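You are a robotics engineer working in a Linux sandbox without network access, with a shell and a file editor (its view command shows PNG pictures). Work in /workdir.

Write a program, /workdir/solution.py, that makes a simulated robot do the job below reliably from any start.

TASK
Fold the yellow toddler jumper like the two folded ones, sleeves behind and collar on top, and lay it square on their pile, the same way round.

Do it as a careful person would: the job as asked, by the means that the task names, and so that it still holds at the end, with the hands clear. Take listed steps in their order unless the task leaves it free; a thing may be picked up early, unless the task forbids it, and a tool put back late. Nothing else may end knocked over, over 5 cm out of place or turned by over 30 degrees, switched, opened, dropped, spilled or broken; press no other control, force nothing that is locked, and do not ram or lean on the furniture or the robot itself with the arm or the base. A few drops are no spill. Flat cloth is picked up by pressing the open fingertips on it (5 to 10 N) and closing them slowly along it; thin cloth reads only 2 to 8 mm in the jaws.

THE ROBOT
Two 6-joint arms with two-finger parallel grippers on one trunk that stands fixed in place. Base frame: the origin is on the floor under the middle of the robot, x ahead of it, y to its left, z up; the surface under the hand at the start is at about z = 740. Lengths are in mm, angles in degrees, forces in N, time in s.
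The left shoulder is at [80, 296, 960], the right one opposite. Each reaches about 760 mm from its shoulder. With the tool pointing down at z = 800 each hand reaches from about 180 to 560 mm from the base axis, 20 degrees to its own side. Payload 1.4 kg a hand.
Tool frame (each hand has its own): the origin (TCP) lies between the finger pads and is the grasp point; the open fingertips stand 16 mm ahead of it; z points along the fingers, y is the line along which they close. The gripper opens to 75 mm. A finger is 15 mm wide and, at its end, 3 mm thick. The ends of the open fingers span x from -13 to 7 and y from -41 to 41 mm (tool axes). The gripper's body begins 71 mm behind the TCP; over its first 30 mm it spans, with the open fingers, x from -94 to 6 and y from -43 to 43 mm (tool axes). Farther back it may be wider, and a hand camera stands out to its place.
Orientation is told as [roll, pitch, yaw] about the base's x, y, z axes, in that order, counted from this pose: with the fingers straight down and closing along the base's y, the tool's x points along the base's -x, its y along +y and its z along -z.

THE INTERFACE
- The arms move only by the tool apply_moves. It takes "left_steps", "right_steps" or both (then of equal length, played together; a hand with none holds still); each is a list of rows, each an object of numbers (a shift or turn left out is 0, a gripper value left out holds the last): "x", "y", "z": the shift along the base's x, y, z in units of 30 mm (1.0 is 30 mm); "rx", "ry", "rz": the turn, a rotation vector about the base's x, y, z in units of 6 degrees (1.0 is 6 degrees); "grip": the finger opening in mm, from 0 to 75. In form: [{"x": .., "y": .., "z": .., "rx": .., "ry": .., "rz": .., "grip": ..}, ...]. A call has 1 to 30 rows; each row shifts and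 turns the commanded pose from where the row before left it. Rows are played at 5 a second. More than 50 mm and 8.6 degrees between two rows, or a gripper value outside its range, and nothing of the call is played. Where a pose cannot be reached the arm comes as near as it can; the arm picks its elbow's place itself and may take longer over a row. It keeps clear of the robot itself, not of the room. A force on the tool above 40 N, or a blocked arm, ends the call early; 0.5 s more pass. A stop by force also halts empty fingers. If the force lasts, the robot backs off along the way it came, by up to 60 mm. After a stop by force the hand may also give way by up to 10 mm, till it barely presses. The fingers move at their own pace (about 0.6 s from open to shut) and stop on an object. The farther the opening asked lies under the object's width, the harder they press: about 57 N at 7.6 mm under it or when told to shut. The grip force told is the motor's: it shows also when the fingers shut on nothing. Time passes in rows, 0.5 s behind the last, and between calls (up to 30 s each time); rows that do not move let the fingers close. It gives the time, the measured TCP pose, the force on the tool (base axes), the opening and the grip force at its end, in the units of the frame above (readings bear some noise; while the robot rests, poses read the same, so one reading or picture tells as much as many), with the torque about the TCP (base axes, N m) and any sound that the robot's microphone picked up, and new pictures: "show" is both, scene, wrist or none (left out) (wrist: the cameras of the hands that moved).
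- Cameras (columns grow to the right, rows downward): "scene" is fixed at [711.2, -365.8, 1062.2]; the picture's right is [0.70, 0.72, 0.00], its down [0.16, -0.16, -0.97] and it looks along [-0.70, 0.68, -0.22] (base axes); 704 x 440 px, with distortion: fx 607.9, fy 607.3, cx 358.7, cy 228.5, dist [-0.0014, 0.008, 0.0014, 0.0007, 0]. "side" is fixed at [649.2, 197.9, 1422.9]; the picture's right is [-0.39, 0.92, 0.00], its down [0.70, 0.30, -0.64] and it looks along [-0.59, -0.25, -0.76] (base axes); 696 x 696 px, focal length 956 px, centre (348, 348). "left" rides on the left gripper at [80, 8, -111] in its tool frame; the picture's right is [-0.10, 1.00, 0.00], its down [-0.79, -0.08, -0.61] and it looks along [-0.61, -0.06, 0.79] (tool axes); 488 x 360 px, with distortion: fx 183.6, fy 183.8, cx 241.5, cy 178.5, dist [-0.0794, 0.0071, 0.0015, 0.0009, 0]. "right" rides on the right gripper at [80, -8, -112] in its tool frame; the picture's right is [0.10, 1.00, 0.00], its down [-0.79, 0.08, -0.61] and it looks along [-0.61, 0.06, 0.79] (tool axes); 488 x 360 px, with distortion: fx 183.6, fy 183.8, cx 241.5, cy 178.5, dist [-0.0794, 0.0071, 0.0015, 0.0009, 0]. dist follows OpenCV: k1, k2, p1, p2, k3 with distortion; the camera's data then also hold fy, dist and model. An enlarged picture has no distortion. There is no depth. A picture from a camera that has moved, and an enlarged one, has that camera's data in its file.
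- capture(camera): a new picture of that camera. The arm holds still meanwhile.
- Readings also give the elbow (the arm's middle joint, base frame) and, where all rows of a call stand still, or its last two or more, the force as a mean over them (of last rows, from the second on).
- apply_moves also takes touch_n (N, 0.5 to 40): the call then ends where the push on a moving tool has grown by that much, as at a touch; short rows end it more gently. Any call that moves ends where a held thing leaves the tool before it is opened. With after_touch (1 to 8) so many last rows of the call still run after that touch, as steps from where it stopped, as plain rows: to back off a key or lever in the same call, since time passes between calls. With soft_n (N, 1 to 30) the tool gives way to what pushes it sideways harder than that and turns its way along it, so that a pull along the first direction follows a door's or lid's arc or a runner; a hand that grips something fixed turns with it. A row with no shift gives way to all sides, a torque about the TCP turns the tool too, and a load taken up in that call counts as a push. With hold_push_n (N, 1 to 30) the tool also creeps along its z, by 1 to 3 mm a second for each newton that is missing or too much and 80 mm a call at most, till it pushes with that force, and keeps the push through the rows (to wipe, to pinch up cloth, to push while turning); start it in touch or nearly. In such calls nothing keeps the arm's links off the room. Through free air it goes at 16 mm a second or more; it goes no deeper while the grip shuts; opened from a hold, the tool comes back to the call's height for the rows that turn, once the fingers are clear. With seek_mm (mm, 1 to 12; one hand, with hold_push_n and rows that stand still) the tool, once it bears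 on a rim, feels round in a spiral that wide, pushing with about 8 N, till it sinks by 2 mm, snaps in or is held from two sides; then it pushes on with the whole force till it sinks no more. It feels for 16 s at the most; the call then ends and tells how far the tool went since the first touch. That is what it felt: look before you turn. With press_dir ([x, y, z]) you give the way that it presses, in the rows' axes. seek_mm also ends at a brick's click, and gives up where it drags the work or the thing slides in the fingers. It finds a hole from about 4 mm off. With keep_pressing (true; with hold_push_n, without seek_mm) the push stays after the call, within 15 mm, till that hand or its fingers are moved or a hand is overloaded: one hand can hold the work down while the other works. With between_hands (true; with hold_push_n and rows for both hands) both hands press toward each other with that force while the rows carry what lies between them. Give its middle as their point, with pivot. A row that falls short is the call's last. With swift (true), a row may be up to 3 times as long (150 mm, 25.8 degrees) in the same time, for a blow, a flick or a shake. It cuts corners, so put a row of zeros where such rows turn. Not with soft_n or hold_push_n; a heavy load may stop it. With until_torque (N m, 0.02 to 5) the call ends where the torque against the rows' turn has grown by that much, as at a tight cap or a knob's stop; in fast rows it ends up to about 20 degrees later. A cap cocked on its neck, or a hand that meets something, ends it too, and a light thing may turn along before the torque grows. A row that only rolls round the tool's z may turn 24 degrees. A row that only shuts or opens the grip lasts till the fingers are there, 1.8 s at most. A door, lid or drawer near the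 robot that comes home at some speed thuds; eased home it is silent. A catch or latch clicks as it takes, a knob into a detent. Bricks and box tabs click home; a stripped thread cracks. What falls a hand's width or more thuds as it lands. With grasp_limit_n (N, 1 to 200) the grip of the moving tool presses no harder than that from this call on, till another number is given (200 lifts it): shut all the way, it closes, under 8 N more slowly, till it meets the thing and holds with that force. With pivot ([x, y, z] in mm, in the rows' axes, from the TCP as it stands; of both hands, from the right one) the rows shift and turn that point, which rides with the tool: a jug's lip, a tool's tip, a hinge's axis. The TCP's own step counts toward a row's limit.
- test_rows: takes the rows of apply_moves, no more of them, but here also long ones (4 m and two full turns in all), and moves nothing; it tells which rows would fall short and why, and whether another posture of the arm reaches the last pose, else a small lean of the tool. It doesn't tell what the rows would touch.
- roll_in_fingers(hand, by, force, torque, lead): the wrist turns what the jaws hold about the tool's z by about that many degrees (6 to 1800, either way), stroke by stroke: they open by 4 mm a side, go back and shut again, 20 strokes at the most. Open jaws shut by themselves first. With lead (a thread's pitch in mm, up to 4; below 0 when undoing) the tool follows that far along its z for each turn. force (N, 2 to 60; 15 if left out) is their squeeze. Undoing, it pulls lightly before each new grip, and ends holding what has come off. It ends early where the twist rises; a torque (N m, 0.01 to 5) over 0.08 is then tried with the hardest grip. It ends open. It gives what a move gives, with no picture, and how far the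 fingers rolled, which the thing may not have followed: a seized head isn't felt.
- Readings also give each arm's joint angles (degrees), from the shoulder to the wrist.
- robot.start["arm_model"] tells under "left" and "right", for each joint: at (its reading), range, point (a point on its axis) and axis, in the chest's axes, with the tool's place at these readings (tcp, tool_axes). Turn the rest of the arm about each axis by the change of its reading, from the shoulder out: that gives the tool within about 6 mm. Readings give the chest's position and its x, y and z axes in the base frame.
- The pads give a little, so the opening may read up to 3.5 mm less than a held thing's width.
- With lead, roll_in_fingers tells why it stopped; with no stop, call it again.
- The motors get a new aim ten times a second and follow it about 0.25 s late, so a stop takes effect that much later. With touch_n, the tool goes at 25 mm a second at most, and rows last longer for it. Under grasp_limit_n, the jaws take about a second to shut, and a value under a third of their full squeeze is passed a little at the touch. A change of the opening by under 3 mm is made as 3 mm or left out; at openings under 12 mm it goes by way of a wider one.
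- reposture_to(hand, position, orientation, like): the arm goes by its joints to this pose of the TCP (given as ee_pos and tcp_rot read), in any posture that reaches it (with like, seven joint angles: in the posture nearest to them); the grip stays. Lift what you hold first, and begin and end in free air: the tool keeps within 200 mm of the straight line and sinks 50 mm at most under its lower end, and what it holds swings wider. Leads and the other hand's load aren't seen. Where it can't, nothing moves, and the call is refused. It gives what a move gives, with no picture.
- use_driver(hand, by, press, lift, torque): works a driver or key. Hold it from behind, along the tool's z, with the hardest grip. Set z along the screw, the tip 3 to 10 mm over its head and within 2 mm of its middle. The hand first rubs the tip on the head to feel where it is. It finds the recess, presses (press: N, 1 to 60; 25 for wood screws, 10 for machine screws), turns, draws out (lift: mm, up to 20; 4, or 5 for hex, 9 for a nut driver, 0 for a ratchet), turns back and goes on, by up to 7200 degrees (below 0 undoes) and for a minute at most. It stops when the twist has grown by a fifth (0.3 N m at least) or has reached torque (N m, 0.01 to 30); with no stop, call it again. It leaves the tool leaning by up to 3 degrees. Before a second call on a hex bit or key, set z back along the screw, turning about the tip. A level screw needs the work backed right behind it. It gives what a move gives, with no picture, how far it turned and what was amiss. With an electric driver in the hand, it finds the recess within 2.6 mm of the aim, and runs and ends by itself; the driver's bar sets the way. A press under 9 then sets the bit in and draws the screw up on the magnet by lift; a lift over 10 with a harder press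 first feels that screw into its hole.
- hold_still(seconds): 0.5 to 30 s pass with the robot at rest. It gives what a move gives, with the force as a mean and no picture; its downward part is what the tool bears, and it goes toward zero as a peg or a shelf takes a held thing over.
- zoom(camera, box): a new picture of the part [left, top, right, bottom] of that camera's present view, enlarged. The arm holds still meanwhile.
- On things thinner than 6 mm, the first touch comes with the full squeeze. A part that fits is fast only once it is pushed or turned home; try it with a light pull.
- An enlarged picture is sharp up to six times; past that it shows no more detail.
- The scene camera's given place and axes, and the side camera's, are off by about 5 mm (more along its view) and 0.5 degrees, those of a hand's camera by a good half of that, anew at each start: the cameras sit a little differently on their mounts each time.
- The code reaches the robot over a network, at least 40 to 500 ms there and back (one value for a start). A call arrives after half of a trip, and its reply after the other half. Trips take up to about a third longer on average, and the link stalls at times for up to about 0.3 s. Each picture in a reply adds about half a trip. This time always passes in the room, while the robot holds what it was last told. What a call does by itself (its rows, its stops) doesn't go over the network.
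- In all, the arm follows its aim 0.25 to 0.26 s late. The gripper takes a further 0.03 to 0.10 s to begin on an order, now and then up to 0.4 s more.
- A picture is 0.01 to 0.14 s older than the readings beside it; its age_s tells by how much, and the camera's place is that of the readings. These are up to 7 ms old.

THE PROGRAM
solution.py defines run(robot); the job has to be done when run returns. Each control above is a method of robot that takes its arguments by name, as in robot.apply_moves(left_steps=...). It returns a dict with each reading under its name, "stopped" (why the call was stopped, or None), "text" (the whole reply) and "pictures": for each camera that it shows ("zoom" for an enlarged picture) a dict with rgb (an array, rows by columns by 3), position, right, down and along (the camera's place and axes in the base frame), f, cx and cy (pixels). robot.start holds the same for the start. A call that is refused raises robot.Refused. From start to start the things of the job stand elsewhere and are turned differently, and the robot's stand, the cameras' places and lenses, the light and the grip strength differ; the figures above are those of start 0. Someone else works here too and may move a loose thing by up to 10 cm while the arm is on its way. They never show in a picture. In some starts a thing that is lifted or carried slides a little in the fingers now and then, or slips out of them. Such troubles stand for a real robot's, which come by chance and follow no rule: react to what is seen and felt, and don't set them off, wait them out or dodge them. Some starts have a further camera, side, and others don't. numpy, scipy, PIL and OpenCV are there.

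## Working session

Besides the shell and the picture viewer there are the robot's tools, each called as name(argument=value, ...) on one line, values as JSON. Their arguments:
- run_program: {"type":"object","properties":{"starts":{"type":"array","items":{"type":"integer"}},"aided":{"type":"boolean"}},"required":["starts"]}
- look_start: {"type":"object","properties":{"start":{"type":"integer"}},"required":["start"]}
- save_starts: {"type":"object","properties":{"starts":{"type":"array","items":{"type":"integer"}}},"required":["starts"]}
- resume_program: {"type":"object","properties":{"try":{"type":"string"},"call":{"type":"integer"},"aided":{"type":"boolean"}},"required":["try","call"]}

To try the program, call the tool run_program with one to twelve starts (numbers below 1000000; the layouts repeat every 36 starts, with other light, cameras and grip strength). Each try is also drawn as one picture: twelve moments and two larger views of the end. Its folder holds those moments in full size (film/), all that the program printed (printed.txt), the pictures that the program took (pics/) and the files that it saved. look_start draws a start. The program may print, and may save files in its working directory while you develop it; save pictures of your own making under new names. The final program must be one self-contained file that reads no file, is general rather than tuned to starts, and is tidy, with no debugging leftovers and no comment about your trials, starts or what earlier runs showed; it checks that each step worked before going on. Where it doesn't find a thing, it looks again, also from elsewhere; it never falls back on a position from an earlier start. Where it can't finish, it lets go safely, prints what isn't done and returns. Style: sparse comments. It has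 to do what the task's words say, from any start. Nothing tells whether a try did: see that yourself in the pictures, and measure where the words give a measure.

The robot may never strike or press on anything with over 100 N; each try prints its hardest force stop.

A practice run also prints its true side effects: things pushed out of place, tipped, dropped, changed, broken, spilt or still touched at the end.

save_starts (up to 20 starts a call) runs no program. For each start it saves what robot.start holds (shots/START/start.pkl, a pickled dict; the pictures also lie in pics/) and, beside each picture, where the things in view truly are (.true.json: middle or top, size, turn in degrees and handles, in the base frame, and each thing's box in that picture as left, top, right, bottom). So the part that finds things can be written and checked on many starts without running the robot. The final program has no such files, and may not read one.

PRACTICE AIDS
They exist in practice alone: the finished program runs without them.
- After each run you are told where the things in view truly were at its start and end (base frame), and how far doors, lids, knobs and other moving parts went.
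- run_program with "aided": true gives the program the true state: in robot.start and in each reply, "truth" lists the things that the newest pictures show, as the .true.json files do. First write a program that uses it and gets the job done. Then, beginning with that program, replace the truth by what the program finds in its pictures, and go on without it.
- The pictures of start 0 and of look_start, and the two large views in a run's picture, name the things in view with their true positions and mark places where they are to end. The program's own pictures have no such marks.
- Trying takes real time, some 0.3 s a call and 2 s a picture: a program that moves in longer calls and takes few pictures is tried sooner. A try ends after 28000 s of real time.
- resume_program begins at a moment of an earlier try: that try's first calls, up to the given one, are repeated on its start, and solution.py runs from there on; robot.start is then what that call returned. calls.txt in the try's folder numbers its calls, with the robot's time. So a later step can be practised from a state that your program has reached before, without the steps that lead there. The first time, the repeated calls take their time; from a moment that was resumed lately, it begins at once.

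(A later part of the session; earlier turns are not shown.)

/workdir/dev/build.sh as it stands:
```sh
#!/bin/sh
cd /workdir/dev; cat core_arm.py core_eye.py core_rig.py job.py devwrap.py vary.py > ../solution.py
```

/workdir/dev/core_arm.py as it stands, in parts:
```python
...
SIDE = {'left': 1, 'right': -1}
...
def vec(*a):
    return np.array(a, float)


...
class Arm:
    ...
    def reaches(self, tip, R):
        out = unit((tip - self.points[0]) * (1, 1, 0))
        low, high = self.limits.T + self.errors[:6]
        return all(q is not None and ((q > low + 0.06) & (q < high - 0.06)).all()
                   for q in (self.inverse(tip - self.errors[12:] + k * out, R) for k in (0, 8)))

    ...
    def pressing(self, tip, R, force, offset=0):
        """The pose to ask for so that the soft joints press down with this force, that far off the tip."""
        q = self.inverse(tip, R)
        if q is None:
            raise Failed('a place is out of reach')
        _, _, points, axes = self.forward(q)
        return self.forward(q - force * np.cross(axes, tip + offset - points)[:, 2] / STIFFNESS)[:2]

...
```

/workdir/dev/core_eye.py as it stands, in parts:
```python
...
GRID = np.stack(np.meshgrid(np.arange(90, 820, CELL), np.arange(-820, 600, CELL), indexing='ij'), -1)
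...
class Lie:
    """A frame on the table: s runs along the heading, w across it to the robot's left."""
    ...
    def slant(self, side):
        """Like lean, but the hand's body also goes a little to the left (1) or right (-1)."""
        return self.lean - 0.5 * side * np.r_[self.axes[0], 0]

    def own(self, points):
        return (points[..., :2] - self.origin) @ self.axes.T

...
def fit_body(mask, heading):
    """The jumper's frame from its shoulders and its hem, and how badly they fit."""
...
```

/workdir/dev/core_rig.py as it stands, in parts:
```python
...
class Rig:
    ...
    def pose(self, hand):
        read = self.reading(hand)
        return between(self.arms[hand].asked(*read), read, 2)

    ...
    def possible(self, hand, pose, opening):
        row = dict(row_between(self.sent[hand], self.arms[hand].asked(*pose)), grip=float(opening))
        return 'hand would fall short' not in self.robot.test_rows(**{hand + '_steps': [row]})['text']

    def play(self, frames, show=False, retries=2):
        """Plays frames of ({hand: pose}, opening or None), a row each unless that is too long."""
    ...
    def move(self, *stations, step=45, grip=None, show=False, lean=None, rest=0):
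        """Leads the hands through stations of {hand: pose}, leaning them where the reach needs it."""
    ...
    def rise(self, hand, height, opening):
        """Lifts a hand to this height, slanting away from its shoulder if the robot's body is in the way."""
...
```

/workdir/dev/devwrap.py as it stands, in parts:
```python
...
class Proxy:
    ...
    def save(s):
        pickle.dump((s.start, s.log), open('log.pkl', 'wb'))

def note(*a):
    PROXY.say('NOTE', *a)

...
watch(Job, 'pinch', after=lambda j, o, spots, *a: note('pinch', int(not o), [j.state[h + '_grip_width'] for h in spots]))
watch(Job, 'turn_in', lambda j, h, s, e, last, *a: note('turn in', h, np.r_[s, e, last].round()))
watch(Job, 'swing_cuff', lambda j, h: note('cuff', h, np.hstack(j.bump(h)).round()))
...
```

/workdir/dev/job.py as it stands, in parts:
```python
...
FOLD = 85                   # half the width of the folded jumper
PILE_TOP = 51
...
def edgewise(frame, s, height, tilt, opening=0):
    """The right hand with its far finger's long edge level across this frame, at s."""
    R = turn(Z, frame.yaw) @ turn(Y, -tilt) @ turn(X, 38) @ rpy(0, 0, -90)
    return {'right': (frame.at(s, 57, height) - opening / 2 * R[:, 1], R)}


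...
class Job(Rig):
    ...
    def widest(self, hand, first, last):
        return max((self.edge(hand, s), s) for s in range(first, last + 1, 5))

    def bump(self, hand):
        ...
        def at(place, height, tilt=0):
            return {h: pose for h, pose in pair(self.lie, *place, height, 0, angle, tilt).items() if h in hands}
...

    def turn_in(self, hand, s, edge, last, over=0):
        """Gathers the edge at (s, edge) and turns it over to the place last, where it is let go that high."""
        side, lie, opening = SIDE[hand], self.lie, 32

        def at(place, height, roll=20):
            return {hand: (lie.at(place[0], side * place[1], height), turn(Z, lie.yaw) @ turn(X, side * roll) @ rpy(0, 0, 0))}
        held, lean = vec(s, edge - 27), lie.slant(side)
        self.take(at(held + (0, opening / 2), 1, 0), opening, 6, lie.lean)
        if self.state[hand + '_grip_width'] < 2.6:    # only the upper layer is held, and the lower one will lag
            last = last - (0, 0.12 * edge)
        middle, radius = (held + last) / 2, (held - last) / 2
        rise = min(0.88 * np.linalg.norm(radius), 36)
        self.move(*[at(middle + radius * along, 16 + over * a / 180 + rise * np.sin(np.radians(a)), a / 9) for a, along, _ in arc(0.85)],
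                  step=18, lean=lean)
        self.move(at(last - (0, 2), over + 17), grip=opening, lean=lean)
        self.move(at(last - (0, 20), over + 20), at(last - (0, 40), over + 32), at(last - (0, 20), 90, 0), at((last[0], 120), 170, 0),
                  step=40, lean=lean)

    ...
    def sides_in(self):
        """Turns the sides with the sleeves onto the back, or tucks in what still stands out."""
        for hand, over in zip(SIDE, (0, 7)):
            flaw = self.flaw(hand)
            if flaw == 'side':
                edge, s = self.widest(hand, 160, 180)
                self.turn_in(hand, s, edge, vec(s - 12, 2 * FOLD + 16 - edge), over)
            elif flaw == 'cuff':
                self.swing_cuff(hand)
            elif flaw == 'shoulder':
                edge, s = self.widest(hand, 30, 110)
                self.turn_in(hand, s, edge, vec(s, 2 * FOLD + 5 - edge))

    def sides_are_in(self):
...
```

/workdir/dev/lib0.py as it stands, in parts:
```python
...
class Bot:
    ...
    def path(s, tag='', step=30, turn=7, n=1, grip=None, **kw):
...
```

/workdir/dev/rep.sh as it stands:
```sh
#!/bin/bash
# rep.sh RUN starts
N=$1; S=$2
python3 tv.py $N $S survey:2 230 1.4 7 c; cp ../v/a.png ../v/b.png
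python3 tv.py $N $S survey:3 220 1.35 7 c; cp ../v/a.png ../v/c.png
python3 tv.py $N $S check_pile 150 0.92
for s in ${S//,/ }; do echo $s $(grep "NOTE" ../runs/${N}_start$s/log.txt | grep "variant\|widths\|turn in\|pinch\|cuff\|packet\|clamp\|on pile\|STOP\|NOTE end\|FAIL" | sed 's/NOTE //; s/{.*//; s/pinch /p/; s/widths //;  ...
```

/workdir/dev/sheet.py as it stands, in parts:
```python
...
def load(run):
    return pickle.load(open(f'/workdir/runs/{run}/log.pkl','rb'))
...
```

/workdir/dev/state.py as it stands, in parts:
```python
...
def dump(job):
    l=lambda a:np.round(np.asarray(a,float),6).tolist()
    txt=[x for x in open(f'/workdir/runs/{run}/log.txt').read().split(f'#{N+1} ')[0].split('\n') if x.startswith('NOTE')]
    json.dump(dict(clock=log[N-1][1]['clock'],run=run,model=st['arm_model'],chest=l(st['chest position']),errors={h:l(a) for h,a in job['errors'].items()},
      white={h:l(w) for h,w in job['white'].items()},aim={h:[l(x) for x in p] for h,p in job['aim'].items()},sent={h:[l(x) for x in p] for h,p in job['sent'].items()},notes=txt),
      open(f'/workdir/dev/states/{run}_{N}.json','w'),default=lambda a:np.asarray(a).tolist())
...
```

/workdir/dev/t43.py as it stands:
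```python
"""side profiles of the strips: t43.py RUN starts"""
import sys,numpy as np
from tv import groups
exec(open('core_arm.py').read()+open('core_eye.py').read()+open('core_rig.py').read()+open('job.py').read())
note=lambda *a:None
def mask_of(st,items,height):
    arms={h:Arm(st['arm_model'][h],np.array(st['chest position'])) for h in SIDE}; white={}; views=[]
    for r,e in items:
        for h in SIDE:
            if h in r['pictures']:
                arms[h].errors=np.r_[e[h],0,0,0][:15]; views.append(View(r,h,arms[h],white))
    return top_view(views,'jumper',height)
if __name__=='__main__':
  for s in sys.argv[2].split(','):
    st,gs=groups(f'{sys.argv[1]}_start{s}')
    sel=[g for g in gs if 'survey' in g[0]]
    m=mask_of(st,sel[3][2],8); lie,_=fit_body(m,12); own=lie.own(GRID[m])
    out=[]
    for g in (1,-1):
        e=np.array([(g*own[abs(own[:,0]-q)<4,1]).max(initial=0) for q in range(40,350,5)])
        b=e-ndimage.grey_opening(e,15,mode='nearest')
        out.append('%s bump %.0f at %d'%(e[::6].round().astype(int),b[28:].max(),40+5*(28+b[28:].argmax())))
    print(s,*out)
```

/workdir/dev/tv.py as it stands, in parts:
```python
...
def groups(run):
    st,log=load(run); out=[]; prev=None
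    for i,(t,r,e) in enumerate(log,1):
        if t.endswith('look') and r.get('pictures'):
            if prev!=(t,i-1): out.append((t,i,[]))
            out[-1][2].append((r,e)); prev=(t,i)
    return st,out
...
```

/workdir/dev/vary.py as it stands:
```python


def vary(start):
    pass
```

View /workdir/v/a.png

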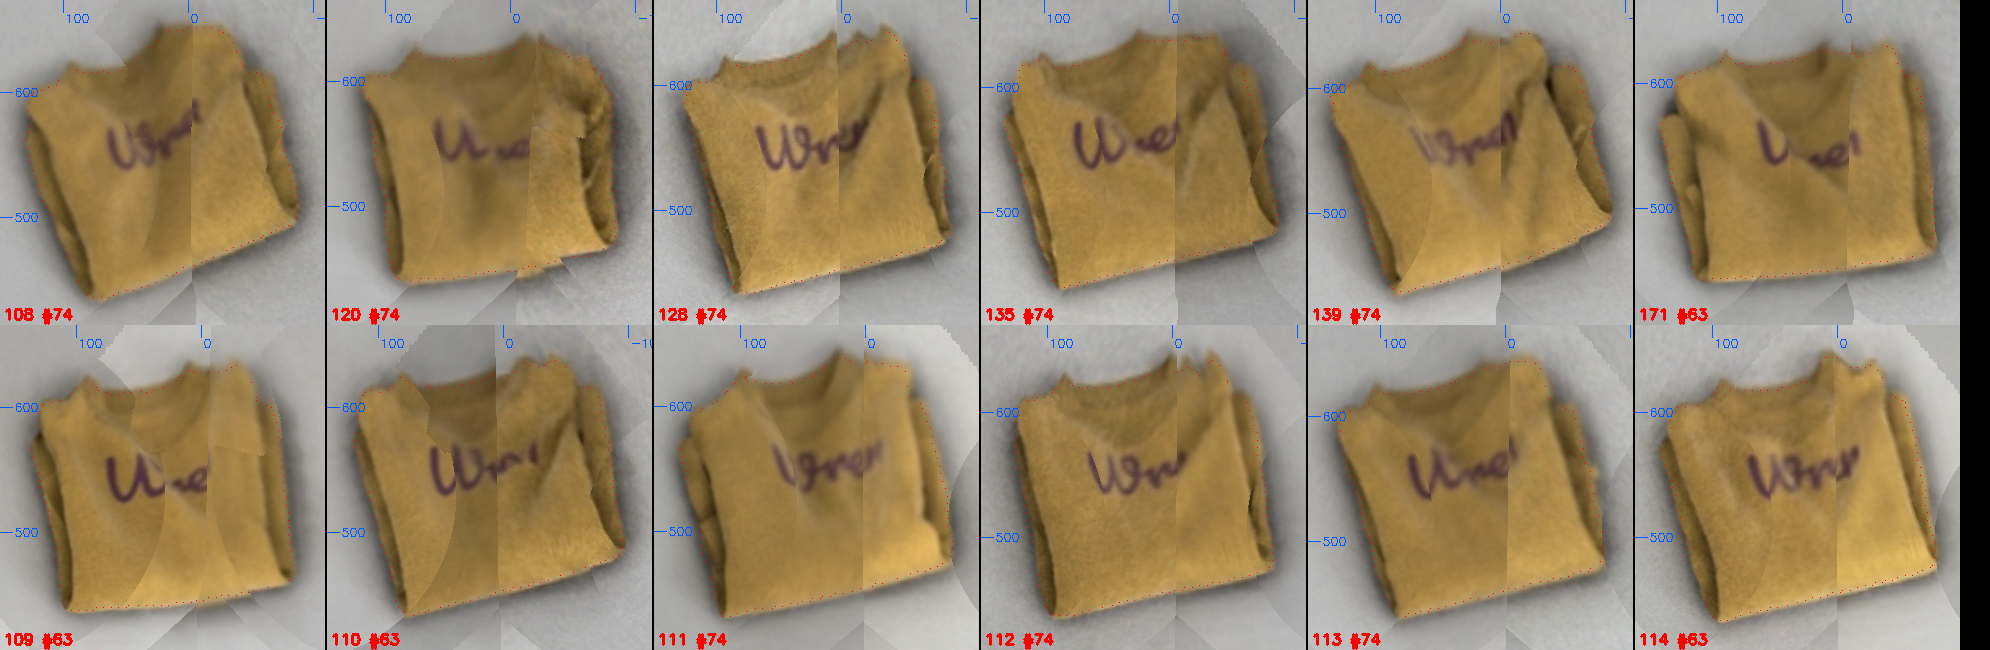

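```bash
cd /workdir/dev && cat > t45.py <<'E'
import sys,numpy as np,pickle,os
from t43 import *
from sheet import tile,label
from tv import ortho
R=np.load('sides.npy'); cache=pickle.load(open('corner.pkl','rb')) if os.path.exists('corner.pkl') else {}
for n,s in sorted({(int(r[0]),int(r[1])) for r in R}):
    if (n,s) in cache: continue
    st,gs=groups('%03d_start%d'%(n,s)); sel=[g for g in gs if 'survey' in g[0]]
    m=mask_of(st,sel[2][2],5); lie,_=fit_body(m,12); own=lie.own(GRID[m])
    cache[n,s]=(lie.numbers,[np.array([(g*own[abs(own[:,0]-q)<2,1]).max(initial=0) for q in range(0,360,2)]) for g in (1,-1)])
pickle.dump(cache,open('corner.pkl','wb'))
out=[]
for r in R:
    e=cache[int(r[0]),int(r[1])][1][int(r[2])]; S=np.arange(0,360,2); k=(S>130)&(S<230)
    sc=S[k][e[k]>=e[k].max()-2].mean(); A=r[15:]
    out.append((*r[:4],r[4],r[5],r[6],r[7],sc,e[k].max(),r[3]-sc,A[:2].mean(),A[2:4].mean(),A[5:].mean()))
O=np.array(out); np.save('corner.npy',O)
print('run start side s edge shift last pinch s_corner e_corner s-s_corner shoulder waist hem')
for o in O[np.argsort(-O[:,10])][:26]: print(' '.join('%6.1f'%v if i==7 else '%4.0f'%v for i,v in enumerate(o)))
for lo,hi in ((-40,-15),(-15,-8),(-8,-3),(-3,3),(3,30)):
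    k=(O[:,10]>=lo)&(O[:,10]<hi); print(lo,hi,k.sum(),'pinch',O[k,7].mean().round(1),'mean',O[k,11:].mean(0).round(1),'sd',O[k,11:].std(0).round(1))
E
time python3 t45.py
```

```text
run start side s edge shift last pinch s_corner e_corner s-s_corner shoulder waist hem
  30  105    0  180  201  -14  183    4.2  172  201    8   86   74   80
  30   96    0  165  182  -20  183    2.7  157  182    8   92   79   74
  30   98    0  180  198  -14  183    3.7  173  196    7   90   86   91
  28   36    0  180  193   -5  183    2.0  173  193    7  108   96   92
  30  103    1  180  196  -12  183    4.0  176  197    4   96   92   97
  29   94    1  175  193  -10  187    3.9  171  196    4   98   92   92
  29   94    0  175  193  -10  187    1.6  172  191    3  102   97  102
  29   90    1  175  199  -10  187    2.4  173  199    2  101  103  103
  30  104    0  170  206  -14  183    3.8  168  206    2   90   84   96
  31  111    0  175  189  -12  186    2.9  173  189    2  110  101  108
  30   97    0  180  199  -14  183    4.6  179  199    1   87   77   86
  29   86    1  180  195  -10  187    4.6  179  195    1   86   84   88
  28   46    0  180  197   -5  183    4.0  180  197    0   90   80   84
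  28   48    1  180  198   -5  183    3.8  180  200    0   89   86   85
  28   42    1  170  193   -5  183    1.8  170  196    0  102   98   96
  28   43    0  180  206   -5  183    3.7  180  206    0   84   82   94
  28   41    1  180  216   -5  183    3.8  180  216    0   84   87   94
  31  112    1  180  204  -12  186    4.0  180  203    0   88   90   95
  31  139    0  175  204  -12  186    3.7  175  204    0   86   84   98
  31  120    1  180  219  -12  186    3.5  180  219    0   93   88   93
  31  171    0  175  191  -12  186    3.6  176  191   -1   92   92   96
  28   37    0  180  212   -5  183    3.7  181  211   -1   89   87   96
  28   47    1  180  197   -5  183    3.8  181  198   -1   96   96   97
  28   39    0  180  212   -5  183    3.4  182  214   -2   88   86  100
  30  106    0  180  202  -14  183    4.3  182  206   -2   83   77   78
  29   86    0  180  207  -10  187    3.5  183  207   -3   86   76   84
-40 -15 20 pinch 4.0 mean [87.  85.  92.4] sd [2.9 3.  3.9]
-15 -8 26 pinch 4.0 mean [86.  83.  89.3] sd [3.8 4.7 7. ]
-8 -3 21 pinch 3.8 mean [86.9 84.2 91.8] sd [3.3 2.6 4.1]
-3 3 20 pinch 3.7 mean [90.4 87.  92.4] sd [6.7 7.6 7.6]
3 30 7 pinch 3.2 mean [96.  88.  90.1] sd [7.2 8.2 8.9]
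real	0m15.001s
user	0m13.585s
sys	0m1.768s
```

```bash
cd /workdir/dev && cp job.py job_031.py && python3 - <<'E'
t=open('job.py').read()
t=t.replace('''        return max((self.edge(hand, s), s) for s in range(first, last + 1, 5))
''','''        """The s in this range at which the jumper reaches out farthest on this hand's side."""
        s, w = self.lie.own(GRID[self.mask]).T
        w = SIDE[hand] * w * (s > first) * (s < last)
        return s[w > w.max() - 2].mean()
''')
t=t.replace('''                edge, s = self.widest(hand, 160, 180)
                self.turn_in(hand, s, edge, vec(s - 12, 2 * FOLD + 16 - edge), over)
''','''                s = min(self.widest(hand, 160, 215) - 14, 182)    # on the upper arm, just short of the elbow
                self.turn_in(hand, s, vec(s - 15, 2 * FOLD + 14 - self.edge(hand, s)), over)
''').replace('''                edge, s = self.widest(hand, 30, 110)
                self.turn_in(hand, s, edge, vec(s, 2 * FOLD + 5 - edge))
''','''                s = self.widest(hand, 30, 110)
                self.turn_in(hand, s, vec(s, 2 * FOLD + 5 - self.edge(hand, s)))
''').replace('''    def turn_in(self, hand, s, edge, last, over=0):
        """Gathers the edge at (s, edge) and turns it over to the place last, where it is let go that high."""
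        side, lie, opening = SIDE[hand], self.lie, 32
''','''    def turn_in(self, hand, s, last, over=0):
        """Gathers the edge at s and turns it over to the place last, on top of cloth that is over high."""
        side, lie, edge, opening = SIDE[hand], self.lie, self.edge(hand, s), 32
''')
open('job.py','w').write(t)
t=open('devwrap.py').read()
t=t.replace("lambda j, h, s, e, last, *a: note('turn in', h, np.r_[s, e, last].round())","lambda j, h, s, last, *a: note('turn in', h, np.r_[s, j.edge(h, s), last].round())")
open('devwrap.py','w').write(t)
open('vary.py','w').write('''

def vary(start):
    plain = Job.lies_square
    def patted(self):
        plain(self)
        pile, force = self.pile.centre, (8, 16)[start % 2]
        note('variant', force)
        for s, w in ((62, -25), (62, 25), (0, 22), (0, -25)):
            frame = Lie(*pile.at(0, w)[:2], pile.yaw)
            def press(height, share):
                tip, R = edgewise(frame, s, PILE_TOP + height, 0, 60)['right']
                return {'right': self.arms['right'].pressing(tip, R, force * share, 57 * frame.lean)}, 60
            try:
                self.move(edgewise(frame, s, PILE_TOP + 65, 0, 60), grip=60, lean=frame.slant(1))
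                self.play([press(*a) for a in ((48, 0), (36, 0), (26, 0.1), (18, 0.4), (14, 0.7), (12, 1), (12, 1))])
                note('pat', self.state['right_ft_force'], (self.pose('right')[0] - pile.at(0, 0, PILE_TOP)).round())
                self.play([press(*a) for a in ((14, 0.5), (22, 0.1), (40, 0), (65, 0))])
            except Failed as e:
                note('STOP pat', e); self.rise('right', 140, 60)
        self.rise('right', 160, 60)
        return plain(self)
    Job.lies_square = patted
''')
E
./build.sh; V=1 python3 fake.py 0 14 2>&1 | tail -22
```

```text
NOTE pat [0.6, -0.3, -0.2] [ 30.  25. -17.]
NOTE pat [0.6, -0.3, -0.2] [ 30.  75. -14.]
NOTE pat [0.6, -0.3, -0.2] [-30.  70. -12.]
NOTE pat [0.6, -0.3, -0.2] [-31.  23. -15.]
NOTE end True 60
NOTE on pile middle [ 308. -553.] yaw 0.0 size 190 x 184 out 1 off [5. 0.]
start 0
The jumper lies folded on the pile.
  time 231 calls 96
start 14
  unreachable ['lay_on_pile', 'patted'] right [ 334. -529.  858.]
  unreachable ['lay_on_pile', 'patted'] right [ 335. -529.  852.]
  unreachable ['lay_on_pile', 'patted'] right [ 335. -529.  840.]
  unreachable ['lay_on_pile', 'patted'] right [ 335. -530.  828.]
  unreachable ['lay_on_pile', 'patted'] right [ 335. -530.  824.]
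  unreachable ['lay_on_pile', 'patted'] right [ 335. -529.  844.]
  unreachable ['lay_on_pile', 'patted'] right [ 335. -529.  869.]
  unreachable ['lay_on_pile', 'patted'] right [ 334. -523.  869.]
  unreachable ['lay_on_pile', 'patted'] right [ 334. -516.  869.]
  unreachable ['lay_on_pile', 'patted'] right [ 273. -529.  869.]
The jumper lies folded on the pile.
  time 233 calls 96
```

```bash
cd /workdir/dev && python3 - <<'E'
t=open('vary.py').read()
t=t.replace("""            def press(height, share):
                tip, R = edgewise(frame, s, PILE_TOP + height, 0, 60)['right']
""","""            tilt = next((t for t in (0, 6, 12, 18) if self.arms['right'].reaches(*edgewise(frame, s, PILE_TOP + 5, t, 60)['right'])), 24)
            if not self.possible('right', edgewise(frame, s - 8, PILE_TOP + 65, tilt, 60)['right'], 60): continue
            def press(height, share):
                tip, R = edgewise(frame, s, PILE_TOP + height + 30 * np.sin(np.radians(tilt)), tilt, 60)['right']
""").replace("PILE_TOP + 65, 0, 60), grip","PILE_TOP + 65, tilt, 60), grip").replace("note('pat', ","note('pat', tilt, ")
open('vary.py','w').write(t)
E
./build.sh; python3 fake.py 0 14 6 2>&1 | tail -22
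```

```text
The jumper lies folded on the pile.
  time 232 calls 96
start 6
  unreachable ['lay_on_pile', 'patted'] right [ 432. -529.  868.]
  unreachable ['lay_on_pile', 'patted'] right [ 369. -579.  853.]
  unreachable ['lay_on_pile', 'patted'] right [ 370. -579.  852.]
  unreachable ['lay_on_pile', 'patted'] right [ 370. -579.  851.]
  unreachable ['lay_on_pile', 'patted'] right [ 370. -579.  839.]
  unreachable ['lay_on_pile', 'patted'] right [ 369. -580.  826.]
  unreachable ['lay_on_pile', 'patted'] right [ 367. -580.  808.]
  unreachable ['lay_on_pile', 'patted'] right [ 364. -581.  794.]
  unreachable ['lay_on_pile', 'patted'] right [ 362. -581.  783.]
  unreachable ['lay_on_pile', 'patted'] right [ 362. -581.  783.]
  unreachable ['lay_on_pile', 'patted'] right [ 366. -581.  801.]
  unreachable ['lay_on_pile', 'patted'] right [ 369. -580.  822.]
  unreachable ['lay_on_pile', 'patted'] right [ 370. -579.  843.]
  unreachable ['lay_on_pile', 'patted'] right [ 370. -579.  868.]
  unreachable ['lay_on_pile', 'patted', 'rise'] right [ 370. -579.  870.]
  unreachable ['lay_on_pile', 'patted', 'rise'] right [ 369. -579.  873.]
  unreachable ['lay_on_pile', 'patted', 'rise'] right [ 369. -578.  875.]
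The jumper lies folded on the pile.
  time 236 calls 95
```

run_program(starts=[115,117,118,119,121,122,123,124,125,126,127,129], aided=true)

```text
start 115: the program ran to its end; ended at 272 s after 122 calls; force stops 0; side effects: none; picture: runs/032_start115/film.png
truly, at the start (base frame, mm): yellow toddler jumper middle [413.0, 50.0, 742.0], its own corners (two of the hem, then the upper outer ends) [[312.0, 403.0, 746.0], [312.0, -303.0, 746.0], [555.0, -115.0, 741.0], [555.0, 214.0, 741.0]], the middle of its top edge [596.0, 50.0, 742.0], 100% lying open
truly, at the end (base frame, mm): yellow toddler jumper middle [334.0, -453.0, 804.0], its own corners (two of the hem, then the upper outer ends) [[362.0, -377.0, 808.0], [394.0, -491.0, 803.0], [412.0, -494.0, 802.0], [411.0, -409.0, 798.0]], the middle of its top edge [434.0, -457.0, 793.0], 23% lying open; folded toddler jumper middle [352.0, -454.0, 778.0], turned -89.0 degrees; folded toddler jumper middle [346.0, -447.0, 753.0], turned -91.0 degrees; green muslin middle [408.0, -751.0, 758.0], its own corners [[396.0, -754.0, 741.0], [370.0, -832.0, 741.0], [476.0, -805.0, 741.0], [507.0, -673.0, 741.0]], 29% lying open
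The jumper lies folded on the pile.

start 117: the program ran to its end; ended at 227 s after 103 calls; force stops 0; side effects: none; picture: runs/032_start117/film.png
truly, at the start (base frame, mm): yellow toddler jumper middle [363.0, -100.0, 742.0], its own corners (two of the hem, then the upper outer ends) [[262.0, 253.0, 746.0], [262.0, -453.0, 746.0], [505.0, -264.0, 741.0], [505.0, 64.0, 741.0]], the middle of its top edge [546.0, -100.0, 742.0], 100% lying open; folded toddler jumper middle [302.0, -604.0, 778.0], turned -89.0 degrees; folded toddler jumper middle [296.0, -597.0, 753.0], turned -91.0 degrees
truly, at the end (base frame, mm): yellow toddler jumper middle [291.0, -608.0, 805.0], its own corners (two of the hem, then the upper outer ends) [[308.0, -527.0, 807.0], [330.0, -632.0, 804.0], [371.0, -659.0, 802.0], [369.0, -570.0, 798.0]], the middle of its top edge [394.0, -615.0, 790.0], 22% lying open; folded toddler jumper middle [302.0, -604.0, 778.0], turned -89.0 degrees; folded toddler jumper middle [296.0, -597.0, 753.0], turned -91.0 degrees; green muslin middle [358.0, -901.0, 758.0], its own corners [[346.0, -904.0, 741.0], [320.0, -982.0, 741.0], [426.0, -955.0, 741.0], [457.0, -823.0, 741.0]], 29% lying open
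The jumper lies folded on the pile.

start 118: the program ran to its end; ended at 274 s after 129 calls; force stops 0; side effects: none; picture: runs/032_start118/film.png
truly, at the start (base frame, mm): yellow toddler jumper middle [463.0, -50.0, 742.0], its own corners (two of the hem, then the upper outer ends) [[362.0, 303.0, 746.0], [362.0, -403.0, 746.0], [605.0, -215.0, 741.0], [605.0, 114.0, 741.0]], the middle of its top edge [646.0, -50.0, 742.0], 100% lying open; folded toddler jumper middle [402.0, -554.0, 778.0], turned -89.0 degrees; folded toddler jumper middle [396.0, -547.0, 753.0], turned -91.0 degrees
truly, at the end (base frame, mm): yellow toddler jumper middle [385.0, -553.0, 805.0], its own corners (two of the hem, then the upper outer ends) [[432.0, -524.0, 799.0], [404.0, -643.0, 799.0], [462.0, -601.0, 804.0], [457.0, -520.0, 803.0]], the middle of its top edge [487.0, -557.0, 796.0], 22% lying open; folded toddler jumper middle [402.0, -554.0, 778.0], turned -89.0 degrees; folded toddler jumper middle [396.0, -547.0, 753.0], turned -91.0 degrees; green muslin middle [458.0, -851.0, 758.0], its own corners [[446.0, -854.0, 741.0], [420.0, -932.0, 741.0], [526.0, -905.0, 741.0], [557.0, -773.0, 741.0]], 29% lying open
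clamp_fold was cut short: the fingers did not shut evenly on the fold
The jumper lies folded on the pile.

start 119: the program ran to its end; ended at 299 s after 121 calls; force stops 0; side effects: none; picture: runs/032_start119/film.png
truly, at the start (base frame, mm): yellow toddler jumper middle [363.0, 50.0, 742.0], its own corners (two of the hem, then the upper outer ends) [[262.0, 403.0, 746.0], [262.0, -303.0, 746.0], [505.0, -114.0, 741.0], [505.0, 214.0, 741.0]], the middle of its top edge [546.0, 50.0, 742.0], 100% lying open; folded toddler jumper middle [302.0, -454.0, 778.0], turned -89.0 degrees
truly, at the end (base frame, mm): yellow toddler jumper middle [284.0, -450.0, 803.0], its own corners (two of the hem, then the upper outer ends) [[327.0, -395.0, 796.0], [306.0, -520.0, 804.0], [367.0, -509.0, 803.0], [356.0, -395.0, 798.0]], the middle of its top edge [390.0, -456.0, 794.0], 25% lying open; folded toddler jumper middle [302.0, -454.0, 778.0], turned -89.0 degrees; folded toddler jumper middle [296.0, -447.0, 753.0], turned -91.0 degrees; green muslin middle [358.0, -751.0, 758.0], its own corners [[346.0, -754.0, 741.0], [320.0, -832.0, 741.0], [426.0, -805.0, 741.0], [457.0, -673.0, 741.0]], 29% lying open
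The jumper lies folded on the pile.

start 121: the program ran to its end; ended at 247 s after 100 calls; force stops 0; side effects: none; picture: runs/032_start121/film.png
truly, at the start (base frame, mm): yellow toddler jumper middle [413.0, -50.0, 742.0], its own corners (two of the hem, then the upper outer ends) [[312.0, 303.0, 746.0], [312.0, -403.0, 746.0], [555.0, -215.0, 741.0], [555.0, 114.0, 741.0]], the middle of its top edge [596.0, -50.0, 742.0], 100% lying open; folded toddler jumper middle [352.0, -554.0, 778.0], turned -89.0 degrees; folded toddler jumper middle [346.0, -547.0, 753.0], turned -91.0 degrees
truly, at the end (base frame, mm): yellow toddler jumper middle [334.0, -552.0, 803.0], its own corners (two of the hem, then the upper outer ends) [[366.0, -497.0, 797.0], [385.0, -613.0, 800.0], [417.0, -609.0, 803.0], [400.0, -498.0, 801.0]], the middle of its top edge [439.0, -541.0, 795.0], 25% lying open; folded toddler jumper middle [352.0, -554.0, 778.0], turned -89.0 degrees; folded toddler jumper middle [346.0, -547.0, 753.0], turned -91.0 degrees; green muslin middle [408.0, -851.0, 758.0], its own corners [[396.0, -854.0, 741.0], [370.0, -932.0, 741.0], [476.0, -905.0, 741.0], [507.0, -773.0, 741.0]], 29% lying open
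The jumper lies folded on the pile.

start 122: the program ran to its end; ended at 243 s after 112 calls; force stops 0; side effects: none; picture: runs/032_start122/film.png
truly, at the start (base frame, mm): yellow toddler jumper middle [363.0, -50.0, 742.0], its own corners (two of the hem, then the upper outer ends) [[262.0, 303.0, 746.0], [262.0, -403.0, 746.0], [505.0, -214.0, 741.0], [505.0, 114.0, 741.0]], the middle of its top edge [546.0, -50.0, 742.0], 100% lying open; folded toddler jumper middle [302.0, -554.0, 778.0], turned -89.0 degrees; folded toddler jumper middle [296.0, -547.0, 753.0], turned -91.0 degrees
truly, at the end (base frame, mm): yellow toddler jumper middle [276.0, -550.0, 804.0], its own corners (two of the hem, then the upper outer ends) [[304.0, -473.0, 801.0], [277.0, -646.0, 806.0], [347.0, -612.0, 801.0], [327.0, -477.0, 804.0]], the middle of its top edge [376.0, -546.0, 798.0], 23% lying open; folded toddler jumper middle [302.0, -554.0, 778.0], turned -89.0 degrees; folded toddler jumper middle [296.0, -547.0, 753.0], turned -91.0 degrees; green muslin middle [358.0, -851.0, 758.0], its own corners [[346.0, -854.0, 741.0], [320.0, -932.0, 741.0], [426.0, -905.0, 741.0], [457.0, -773.0, 741.0]], 29% lying open
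The jumper lies folded on the pile.

start 123: the program ran to its end; ended at 244 s after 103 calls; force stops 0; side effects: none; picture: runs/032_start123/film.png
truly, at the start (base frame, mm): yellow toddler jumper middle [463.0, -100.0, 742.0], its own corners (two of the hem, then the upper outer ends) [[362.0, 253.0, 746.0], [362.0, -453.0, 746.0], [605.0, -265.0, 741.0], [605.0, 64.0, 741.0]], the middle of its top edge [646.0, -100.0, 742.0], 100% lying open; folded toddler jumper middle [402.0, -604.0, 778.0], turned -89.0 degrees; folded toddler jumper middle [396.0, -597.0, 753.0], turned -91.0 degrees
truly, at the end (base frame, mm): yellow toddler jumper middle [388.0, -598.0, 804.0], its own corners (two of the hem, then the upper outer ends) [[426.0, -516.0, 808.0], [445.0, -655.0, 797.0], [467.0, -658.0, 802.0], [442.0, -516.0, 800.0]], the middle of its top edge [488.0, -587.0, 799.0], 24% lying open; folded toddler jumper middle [402.0, -604.0, 778.0], turned -89.0 degrees; folded toddler jumper middle [396.0, -597.0, 753.0], turned -91.0 degrees; green muslin middle [458.0, -901.0, 758.0], its own corners [[446.0, -904.0, 741.0], [420.0, -982.0, 741.0], [526.0, -955.0, 741.0], [557.0, -823.0, 741.0]], 29% lying open
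The jumper lies folded on the pile.

start 124: the program ran to its end; ended at 246 s after 117 calls; force stops 0; side effects: none; picture: runs/032_start124/film.png
truly, at the start (base frame, mm): yellow toddler jumper middle [413.0, 50.0, 742.0], its own corners (two of the hem, then the upper outer ends) [[312.0, 403.0, 746.0], [312.0, -303.0, 746.0], [555.0, -115.0, 741.0], [555.0, 214.0, 741.0]], the middle of its top edge [596.0, 50.0, 742.0], 100% lying open; folded toddler jumper middle [352.0, -454.0, 778.0], turned -89.0 degrees; folded toddler jumper middle [346.0, -447.0, 753.0], turned -91.0 degrees
truly, at the end (base frame, mm): yellow toddler jumper middle [334.0, -455.0, 804.0], its own corners (two of the hem, then the upper outer ends) [[346.0, -387.0, 805.0], [324.0, -533.0, 808.0], [414.0, -505.0, 802.0], [419.0, -417.0, 798.0]], the middle of its top edge [443.0, -460.0, 791.0], 24% lying open; folded toddler jumper middle [352.0, -454.0, 778.0], turned -89.0 degrees; folded toddler jumper middle [346.0, -447.0, 753.0], turned -91.0 degrees; green muslin middle [408.0, -751.0, 758.0], its own corners [[396.0, -754.0, 741.0], [370.0, -832.0, 741.0], [476.0, -805.0, 741.0], [507.0, -673.0, 741.0]], 29% lying open
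clamp_fold was cut short: the fingers did not shut evenly on the fold
The jumper lies folded on the pile.

start 125: the program ran to its end; ended at 282 s after 126 calls; force stops 0; side effects: none; picture: runs/032_start125/film.png
truly, at the start (base frame, mm): yellow toddler jumper middle [413.0, 0.0, 742.0], its own corners (two of the hem, then the upper outer ends) [[312.0, 353.0, 746.0], [312.0, -353.0, 746.0], [555.0, -165.0, 741.0], [555.0, 164.0, 741.0]], the middle of its top edge [596.0, 0.0, 742.0], 100% lying open; folded toddler jumper middle [352.0, -504.0, 778.0], turned -89.0 degrees; folded toddler jumper middle [346.0, -497.0, 753.0], turned -91.0 degrees
truly, at the end (base frame, mm): yellow toddler jumper middle [334.0, -509.0, 803.0], its own corners (two of the hem, then the upper outer ends) [[364.0, -474.0, 798.0], [381.0, -570.0, 801.0], [417.0, -551.0, 802.0], [413.0, -479.0, 797.0]], the middle of its top edge [442.0, -510.0, 792.0], 25% lying open; folded toddler jumper middle [352.0, -504.0, 778.0], turned -89.0 degrees; folded toddler jumper middle [346.0, -497.0, 753.0], turned -91.0 degrees; green muslin middle [408.0, -801.0, 758.0], its own corners [[396.0, -804.0, 741.0], [370.0, -882.0, 741.0], [476.0, -855.0, 741.0], [507.0, -723.0, 741.0]], 29% lying open
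clamp_fold was cut short: the fingers did not shut evenly on the fold
The jumper lies folded on the pile.

start 126: the program ran to its end; ended at 321 s after 120 calls; force stops 1, the hardest at 40 N; side effects: none; picture: runs/032_start126/film.png
truly, at the start (base frame, mm): yellow toddler jumper middle [363.0, -100.0, 742.0], its own corners (two of the hem, then the upper outer ends) [[262.0, 253.0, 746.0], [262.0, -453.0, 746.0], [505.0, -264.0, 741.0], [505.0, 64.0, 741.0]], the middle of its top edge [546.0, -100.0, 742.0], 100% lying open; folded toddler jumper middle [302.0, -604.0, 778.0], turned -89.0 degrees; folded toddler jumper middle [296.0, -597.0, 753.0], turned -91.0 degrees
truly, at the end (base frame, mm): yellow toddler jumper middle [281.0, -601.0, 805.0], its own corners (two of the hem, then the upper outer ends) [[299.0, -562.0, 796.0], [278.0, -694.0, 806.0], [381.0, -627.0, 796.0], [358.0, -513.0, 804.0]], the middle of its top edge [400.0, -613.0, 782.0], 25% lying open; folded toddler jumper middle [302.0, -604.0, 778.0], turned -89.0 degrees; folded toddler jumper middle [296.0, -597.0, 753.0], turned -91.0 degrees; green muslin middle [358.0, -901.0, 758.0], its own corners [[346.0, -904.0, 741.0], [320.0, -982.0, 741.0], [426.0, -955.0, 741.0], [457.0, -823.0, 741.0]], 29% lying open
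fold_in_half was cut short: stopped in row 6 (left hand): the force on the tool passed its limit at 40 N (the readings are from after the stop); the commanded pose is now the measured one
The jumper lies folded on the pile.

start 127: the program ran to its end; ended at 227 s after 102 calls; force stops 0; side effects: none; picture: runs/032_start127/film.png
truly, at the start (base frame, mm): yellow toddler jumper middle [463.0, -50.0, 742.0], its own corners (two of the hem, then the upper outer ends) [[362.0, 303.0, 746.0], [362.0, -403.0, 746.0], [605.0, -215.0, 741.0], [605.0, 114.0, 741.0]], the middle of its top edge [646.0, -50.0, 742.0], 100% lying open; folded toddler jumper middle [402.0, -554.0, 778.0], turned -89.0 degrees; folded toddler jumper middle [396.0, -547.0, 753.0], turned -91.0 degrees
truly, at the end (base frame, mm): yellow toddler jumper middle [383.0, -556.0, 805.0], its own corners (two of the hem, then the upper outer ends) [[369.0, -464.0, 807.0], [408.0, -645.0, 805.0], [467.0, -607.0, 802.0], [453.0, -505.0, 800.0]], the middle of its top edge [488.0, -550.0, 796.0], 24% lying open; folded toddler jumper middle [402.0, -554.0, 778.0], turned -89.0 degrees; folded toddler jumper middle [396.0, -547.0, 753.0], turned -91.0 degrees; green muslin middle [458.0, -851.0, 758.0], its own corners [[446.0, -854.0, 741.0], [420.0, -932.0, 741.0], [526.0, -905.0, 741.0], [557.0, -773.0, 741.0]], 29% lying open
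The jumper lies folded on the pile.

start 129: the program ran to its end; ended at 307 s after 122 calls; force stops 0; side effects: none; picture: runs/032_start129/film.png
truly, at the start (base frame, mm): yellow toddler jumper middle [463.0, 50.0, 742.0], its own corners (two of the hem, then the upper outer ends) [[362.0, 403.0, 746.0], [362.0, -303.0, 746.0], [605.0, -115.0, 741.0], [605.0, 214.0, 741.0]], the middle of its top edge [646.0, 50.0, 742.0], 100% lying open
truly, at the end (base frame, mm): yellow toddler jumper middle [373.0, -454.0, 804.0], its own corners (two of the hem, then the upper outer ends) [[433.0, -414.0, 799.0], [436.0, -497.0, 800.0], [442.0, -497.0, 802.0], [421.0, -407.0, 803.0]], the middle of its top edge [470.0, -457.0, 799.0], 22% lying open; folded toddler jumper middle [402.0, -454.0, 778.0], turned -89.0 degrees; folded toddler jumper middle [396.0, -447.0, 753.0], turned -91.0 degrees; green muslin middle [458.0, -751.0, 758.0], its own corners [[446.0, -754.0, 741.0], [420.0, -832.0, 741.0], [526.0, -805.0, 741.0], [557.0, -673.0, 741.0]], 29% lying open
The jumper lies folded on the pile.
```

```bash
cd /workdir/dev && S=115,117,118,119,121,122,123,124,125,126,127,129; ./rep.sh 032 $S | sed 's/STOP [^;]*evenly[^;]*/JAM/g; s/end [TF][a-z]* [0-9]*;//g; s/STOP [^;]*force[^;]*/FORCE/g'; cat > t46.py <<'E'
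import sys,numpy as np
from sheet import load
for s in sys.argv[2].split(','):
    st,log=load(f'{sys.argv[1]}_start{s}'); ys=[]; p=None
    for t,r,e in log:
        for th in r.get('truth') or []:
            if th['name'].startswith('yellow') and 'check_pile' in t: ys.append(th)
            if th['name'].startswith('folded') and th['centre'][2]>770: p=th
    out=[]
    for y in (ys[0],ys[-1]):
        c=np.array(y['corners'])[:,:2]-p['centre'][:2]
        out.append('top %d z %d x %.0f..%.0f y %.0f..%.0f neck %s'%(y['top_z'],y['centre'][2],c[:,0].min(),c[:,0].max(),c[:,1].min(),c[:,1].max(),(np.array(y['neck'][:2])-p['centre'][:2])))
    print(s,' -> '.join(out))
E
python3 t46.py 032 $S; grep -h "NOTE pat" ../runs/032_start11[57]/log.txt; python3 tv.py 032 $S check_pile 125 1.02
```

```text
115 p0 [3.3,3.7];p0 [2.2,2.2];[[154,174,198,209,190,181,172],[160,171,185,174,152,138,128]];left [182. 207. 167. -23.];p0 [4.1];right [151. 184. 136. -0.];p0 [3.7];[[91,87,81,81,104,85,86],[86,79,78,85,96,87,75]];cuff left [ 19. 260. 105.];p0 [3.7];cuff right [ 9. 280. 101.];p0 [4.1];[[91,87,81,82,80,83,86],[89,81,79,85,86,86,72]];p0 [2.2,3.3];packet [549. 9.] yaw 9.1 size 174 x 183 out 10;clamp 7.8;on pile [ 347. -454.] yaw -0.1 size 170 x 172 out 8 off [-3. 1.];variant 8;on pile [ 344. -453.] yaw -0.2 size 172 x 173 out 7 off [-6. 2.];
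117 p0 [3.7,3.7];p0 [1.6,1.9];[[152,182,205,218,208,193,182],[144,178,197,199,178,164,134]];left [182. 214. 167. -30.];p0 [4.0];right [166. 201. 151. -17.];p0 [4.0];[[90,84,80,85,107,90,91],[85,82,78,80,81,84,84]];cuff left [ 19. 242. 113.];p0 [3.1];[[90,84,81,85,86,88,89],[87,84,79,79,81,83,85]];p0 [3.4,2.8];packet [540. 23.] yaw 13.7 size 175 x 182 out 9;clamp 7.8;on pile [ 303. -609.] yaw -0.1 size 170 x 180 out 5 off [ 4. -6.];variant 16;on pile [ 302. -610.] yaw -0.2 size 171 x 180 out 5 off [ 3. -6.];
118 p0 [3.5,3.2];p0 [2.4,2.7];[[163,183,202,201,179,161,132],[148,170,182,194,181,165,157]];left [162. 205. 147. -21.];p0 [3.8];right [182. 189. 167. -5.];p0 [4.3];[[93,81,75,77,80,83,83],[91,88,86,84,112,82,82]];cuff right [ 28. 255. 113.];p0 [3.0];[[93,81,76,77,79,83,84],[91,89,87,86,82,82,82]];p0 [2.4,3.5];packet [545. 19.] yaw 16.1 size 172 x 182 out 11;JAM;packet [546. 19.] yaw 19.2 size 172 x 182 out 12;clamp 8.6;on pile [ 396. -553.] yaw -2.4 size 169 x 177 out 7 off [0. 3.];variant 16;on pile [ 395. -552.] yaw -2.8 size 171 x 177 out 9 off [-1. 3.];
119 p0 [3.2,3.4];p0 [1.8,2.0];[[152,178,198,206,185,168,121],[159,179,196,196,182,169,133]];left [181. 205. 166. -21.];p0 [3.6];right [164. 199. 149. -15.];p0 [2.8];[[87,85,82,84,87,93,95],[94,97,92,94,107,101,106]];cuff right [ 9. 255. 109.];p0 [5.0];[[85,84,83,85,89,93,97],[100,104,100,100,99,102,106]];p0 [1.8,2.8];packet [538. 19.] yaw 12.7 size 178 x 202 out 8;clamp 8.2;on pile [ 299. -450.] yaw 1.6 size 172 x 193 out 8 off [1. 1.];variant 8;on pile [ 297. -450.] yaw 1.7 size 173 x 194 out 10 off [-1. 1.];
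121 p0 [3.6,3.6];p0 [2.0,2.0];[[166,179,202,200,179,166,134],[154,171,187,192,172,156,121]];left [162. 204. 147. -20.];p0 [3.8];right [175. 192. 160. -8.];p0 [2.9];[[89,91,90,95,97,101,104],[93,88,84,84,86,91,89]];p0 [1.8,3.6];packet [539. 22.] yaw 13.6 size 176 x 203 out 10;clamp 8.5;on pile [ 349. -552.] yaw 3.3 size 171 x 198 out 9 off [0. 0.];variant 16;STOP pat out of reach;on pile [ 348. -552.] yaw 3.1 size 176 x 199 out 8 off [-0. 0.];
122 p0 [3.4,3.7];p0 [2.5,2.1];[[158,168,187,179,164,154,121],[161,186,202,207,181,163,131]];left [156. 187. 141. -3.];p0 [1.8];right [173. 206. 158. -22.];p0 [4.3];[[94,81,84,87,100,110,106],[88,84,81,82,81,84,84]];cuff left [ 13. 318. 115.];p0 [3.7];[[93,85,81,82,86,84,96],[85,84,82,83,81,82,80]];p0 [2.2,4.4];packet [535. 30.] yaw 16.9 size 164 x 192 out 19;clamp 9.7;on pile [ 293. -554.] yaw 1.6 size 167 x 187 out 8 off [-3. 2.];variant 16;on pile [ 291. -553.] yaw 0.4 size 170 x 187 out 7 off [-5. 3.];
123 p0 [3.2,3.2];p0 [2.2,2.2];[[157,171,190,183,170,161,132],[149,172,185,183,167,151,122]];left [153. 189. 138. -5.];p0 [4.3];right [165. 190. 150. -6.];p0 [2.9];[[84,77,79,90,126,86,86],[96,99,95,96,93,96,104]];cuff left [ 42. 240. 134.];p0 [3.2];[[88,77,83,86,82,79,79],[98,100,96,96,93,100,105]];p0 [2.5,2.9];packet [533. 13.] yaw 5.8 size 175 x 206 out 13;clamp 10.1;on pile [ 402. -603.] yaw 7.1 size 170 x 203 out 9 off [2. 1.];variant 16;on pile [ 402. -604.] yaw 7.0 size 171 x 204 out 9 off [1. 0.];
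124 p0 [3.7,3.7];p0 [1.9,2.2];[[155,183,201,211,190,173,127],[161,184,203,210,188,170,131]];left [182. 209. 167. -25.];p0 [4.1];right [181. 208. 166. -24.];p0 [4.4];[[92,82,79,80,83,84,85],[93,89,87,88,86,88,87]];p0 [2.6,2.6];packet [546. 28.] yaw 13.8 size 175 x 185 out 10;JAM;packet [548. 25.] yaw 13.0 size 177 x 183 out 7;clamp 8.1;on pile [ 345. -457.] yaw -0.5 size 173 x 179 out 6 off [ 0. -2.];variant 8;on pile [ 344. -457.] yaw -0.1 size 174 x 179 out 6 off [-1. -2.];
125 p0 [3.2,3.4];p0 [2.1,2.1];[[159,188,209,217,197,179,130],[150,176,196,194,168,148,120]];left [180. 216. 165. -32.];p0 [3.8];right [166. 197. 151. -13.];p0 [3.4];[[80,76,79,82,85,90,94],[84,84,78,77,89,105,94]];cuff right [ 20. 318. 111.];p0 [1.7];[[80,76,78,82,85,90,94],[84,86,84,85,89,95,94]];p0 [3.8,3.0];packet [543. 20.] yaw 14.7 size 176 x 194 out 10;JAM;packet [545. 16.] yaw 13.6 size 177 x 199 out 9;clamp 7.0;on pile [ 349. -501.] yaw -1.2 size 174 x 189 out 7 off [1. 1.];variant 8;on pile [ 348. -502.] yaw -1.9 size 176 x 189 out 7 off [-1. -0.];
126 p0 [2.6,3.7];p0 [2.6,2.0];[[156,166,182,175,164,157,122],[161,177,194,187,174,163,133]];left [157. 181. 142. 3.];p0 [2.0];right [152. 191. 137. -7.];p0 [2.0];[[99,98,89,91,87,101,105],[73,70,66,96,103,65,64]];cuff right [ 42. 225. 117.];p0 [2.6];[[97,104,89,91,89,100,105],[74,71,67,67,68,66,65]];FORCE;p1 [0.0,3.6];p0 [2.4,4.2];packet [541. 38.] yaw 26.4 size 190 x 184 out 7;clamp 9.5;on pile [ 296. -602.] yaw -0.4 size 180 x 176 out 16 off [2. 4.];variant 8;on pile [ 296. -602.] yaw -0.3 size 180 x 177 out 16 off [2. 3.];
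127 p0 [3.4,3.4];p0 [2.6,1.9];[[162,179,204,199,180,163,132],[148,177,191,197,176,161,120]];left [158. 205. 143. -21.];p0 [3.5];right [182. 196. 167. -12.];p0 [4.3];[[89,85,85,86,93,95,95],[91,89,85,83,97,82,80]];cuff right [ 16. 268. 98.];p0 [3.8];[[88,85,84,85,92,94,95],[91,89,86,84,80,82,80]];p0 [1.8,2.9];packet [540. 20.] yaw 13.8 size 177 x 189 out 7;clamp 8.6;on pile [ 398. -551.] yaw 2.2 size 170 x 187 out 11 off [-1. -1.];variant 16;on pile [ 397. -553.] yaw 1.6 size 171 x 186 out 13 off [-2. -2.];
129 p0 [3.6,3.4];p0 [2.4,2.2];[[151,173,194,199,179,166,121],[165,184,198,199,178,163,134]];left [173. 199. 158. -15.];p0 [3.6];right [169. 200. 154. -16.];p0 [4.6];[[86,79,75,77,80,84,86],[83,84,81,81,91,100,90]];cuff right [ 12. 318. 103.];p0 [2.6];[[86,79,75,76,79,82,85],[82,84,83,83,95,81,74]];cuff right [ 22. 278. 103.];p0 [2.9];[[86,79,75,77,79,83,86],[83,85,84,83,84,81,77]];p0 [1.4,3.1];packet [534. 27.] yaw 15.1 size 173 x 178 out 8;clamp 9.1;on pile [ 384. -455.] yaw 0.7 size 169 x 177 out 5 off [-11. -2.];variant 8;on pile [ 382. -455.] yaw 0.4 size 172 x 176 out 5 off [-13. -1.];
115 top 829 z 805 x -87..75 y -89..90 neck [82. -3.] -> top 823 z 804 x -89..76 y -95..90 neck [82. -3.]
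117 top 827 z 805 x -77..86 y -100..85 neck [ 92. -11.] -> top 827 z 805 x -77..86 y -100..85 neck [ 92. -11.]
118 top 832 z 806 x -84..81 y -88..88 neck [85. -4.] -> top 829 z 805 x -89..80 y -88..88 neck [85. -3.]
119 top 828 z 804 x -86..77 y -91..104 neck [88. -3.] -> top 825 z 803 x -88..75 y -93..105 neck [88. -2.]
121 top 831 z 804 x -85..78 y -96..99 neck [88. 13.] -> top 825 z 803 x -88..80 y -90..99 neck [87. 13.]
122 top 835 z 806 x -87..73 y -86..104 neck [74.  7.] -> top 827 z 804 x -90..81 y -86..104 neck [74.  8.]
123 top 833 z 804 x -91..99 y -95..111 neck [86. 17.] -> top 833 z 804 x -91..99 y -95..111 neck [86. 17.]
124 top 829 z 805 x -87..84 y -95..90 neck [91. -6.] -> top 826 z 804 x -87..83 y -96..92 neck [91. -6.]
125 top 827 z 804 x -84..73 y -95..102 neck [91. -4.] -> top 823 z 803 x -86..73 y -95..103 neck [90. -6.]
126 top 835 z 805 x -87..90 y -90..109 neck [98. -9.] -> top 835 z 805 x -87..90 y -90..109 neck [98. -9.]
127 top 827 z 805 x -89..81 y -98..89 neck [86.  4.] -> top 827 z 805 x -89..81 y -98..89 neck [86.  4.]
129 top 828 z 806 x -95..66 y -92..96 neck [68. -3.] -> top 824 z 804 x -98..66 y -94..93 neck [68. -3.]
NOTE pat 0 [0.2, -0.9, 9.1] [31. 32. 14.]
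NOTE pat 0 [-1.1, 0.0, 9.8] [28. 82. 14.]
NOTE pat 0 [-0.1, -1.0, 10.2] [-30.  78.  14.]
NOTE pat 0 [0.8, -0.2, 10.6] [-30.  32.  16.]
```

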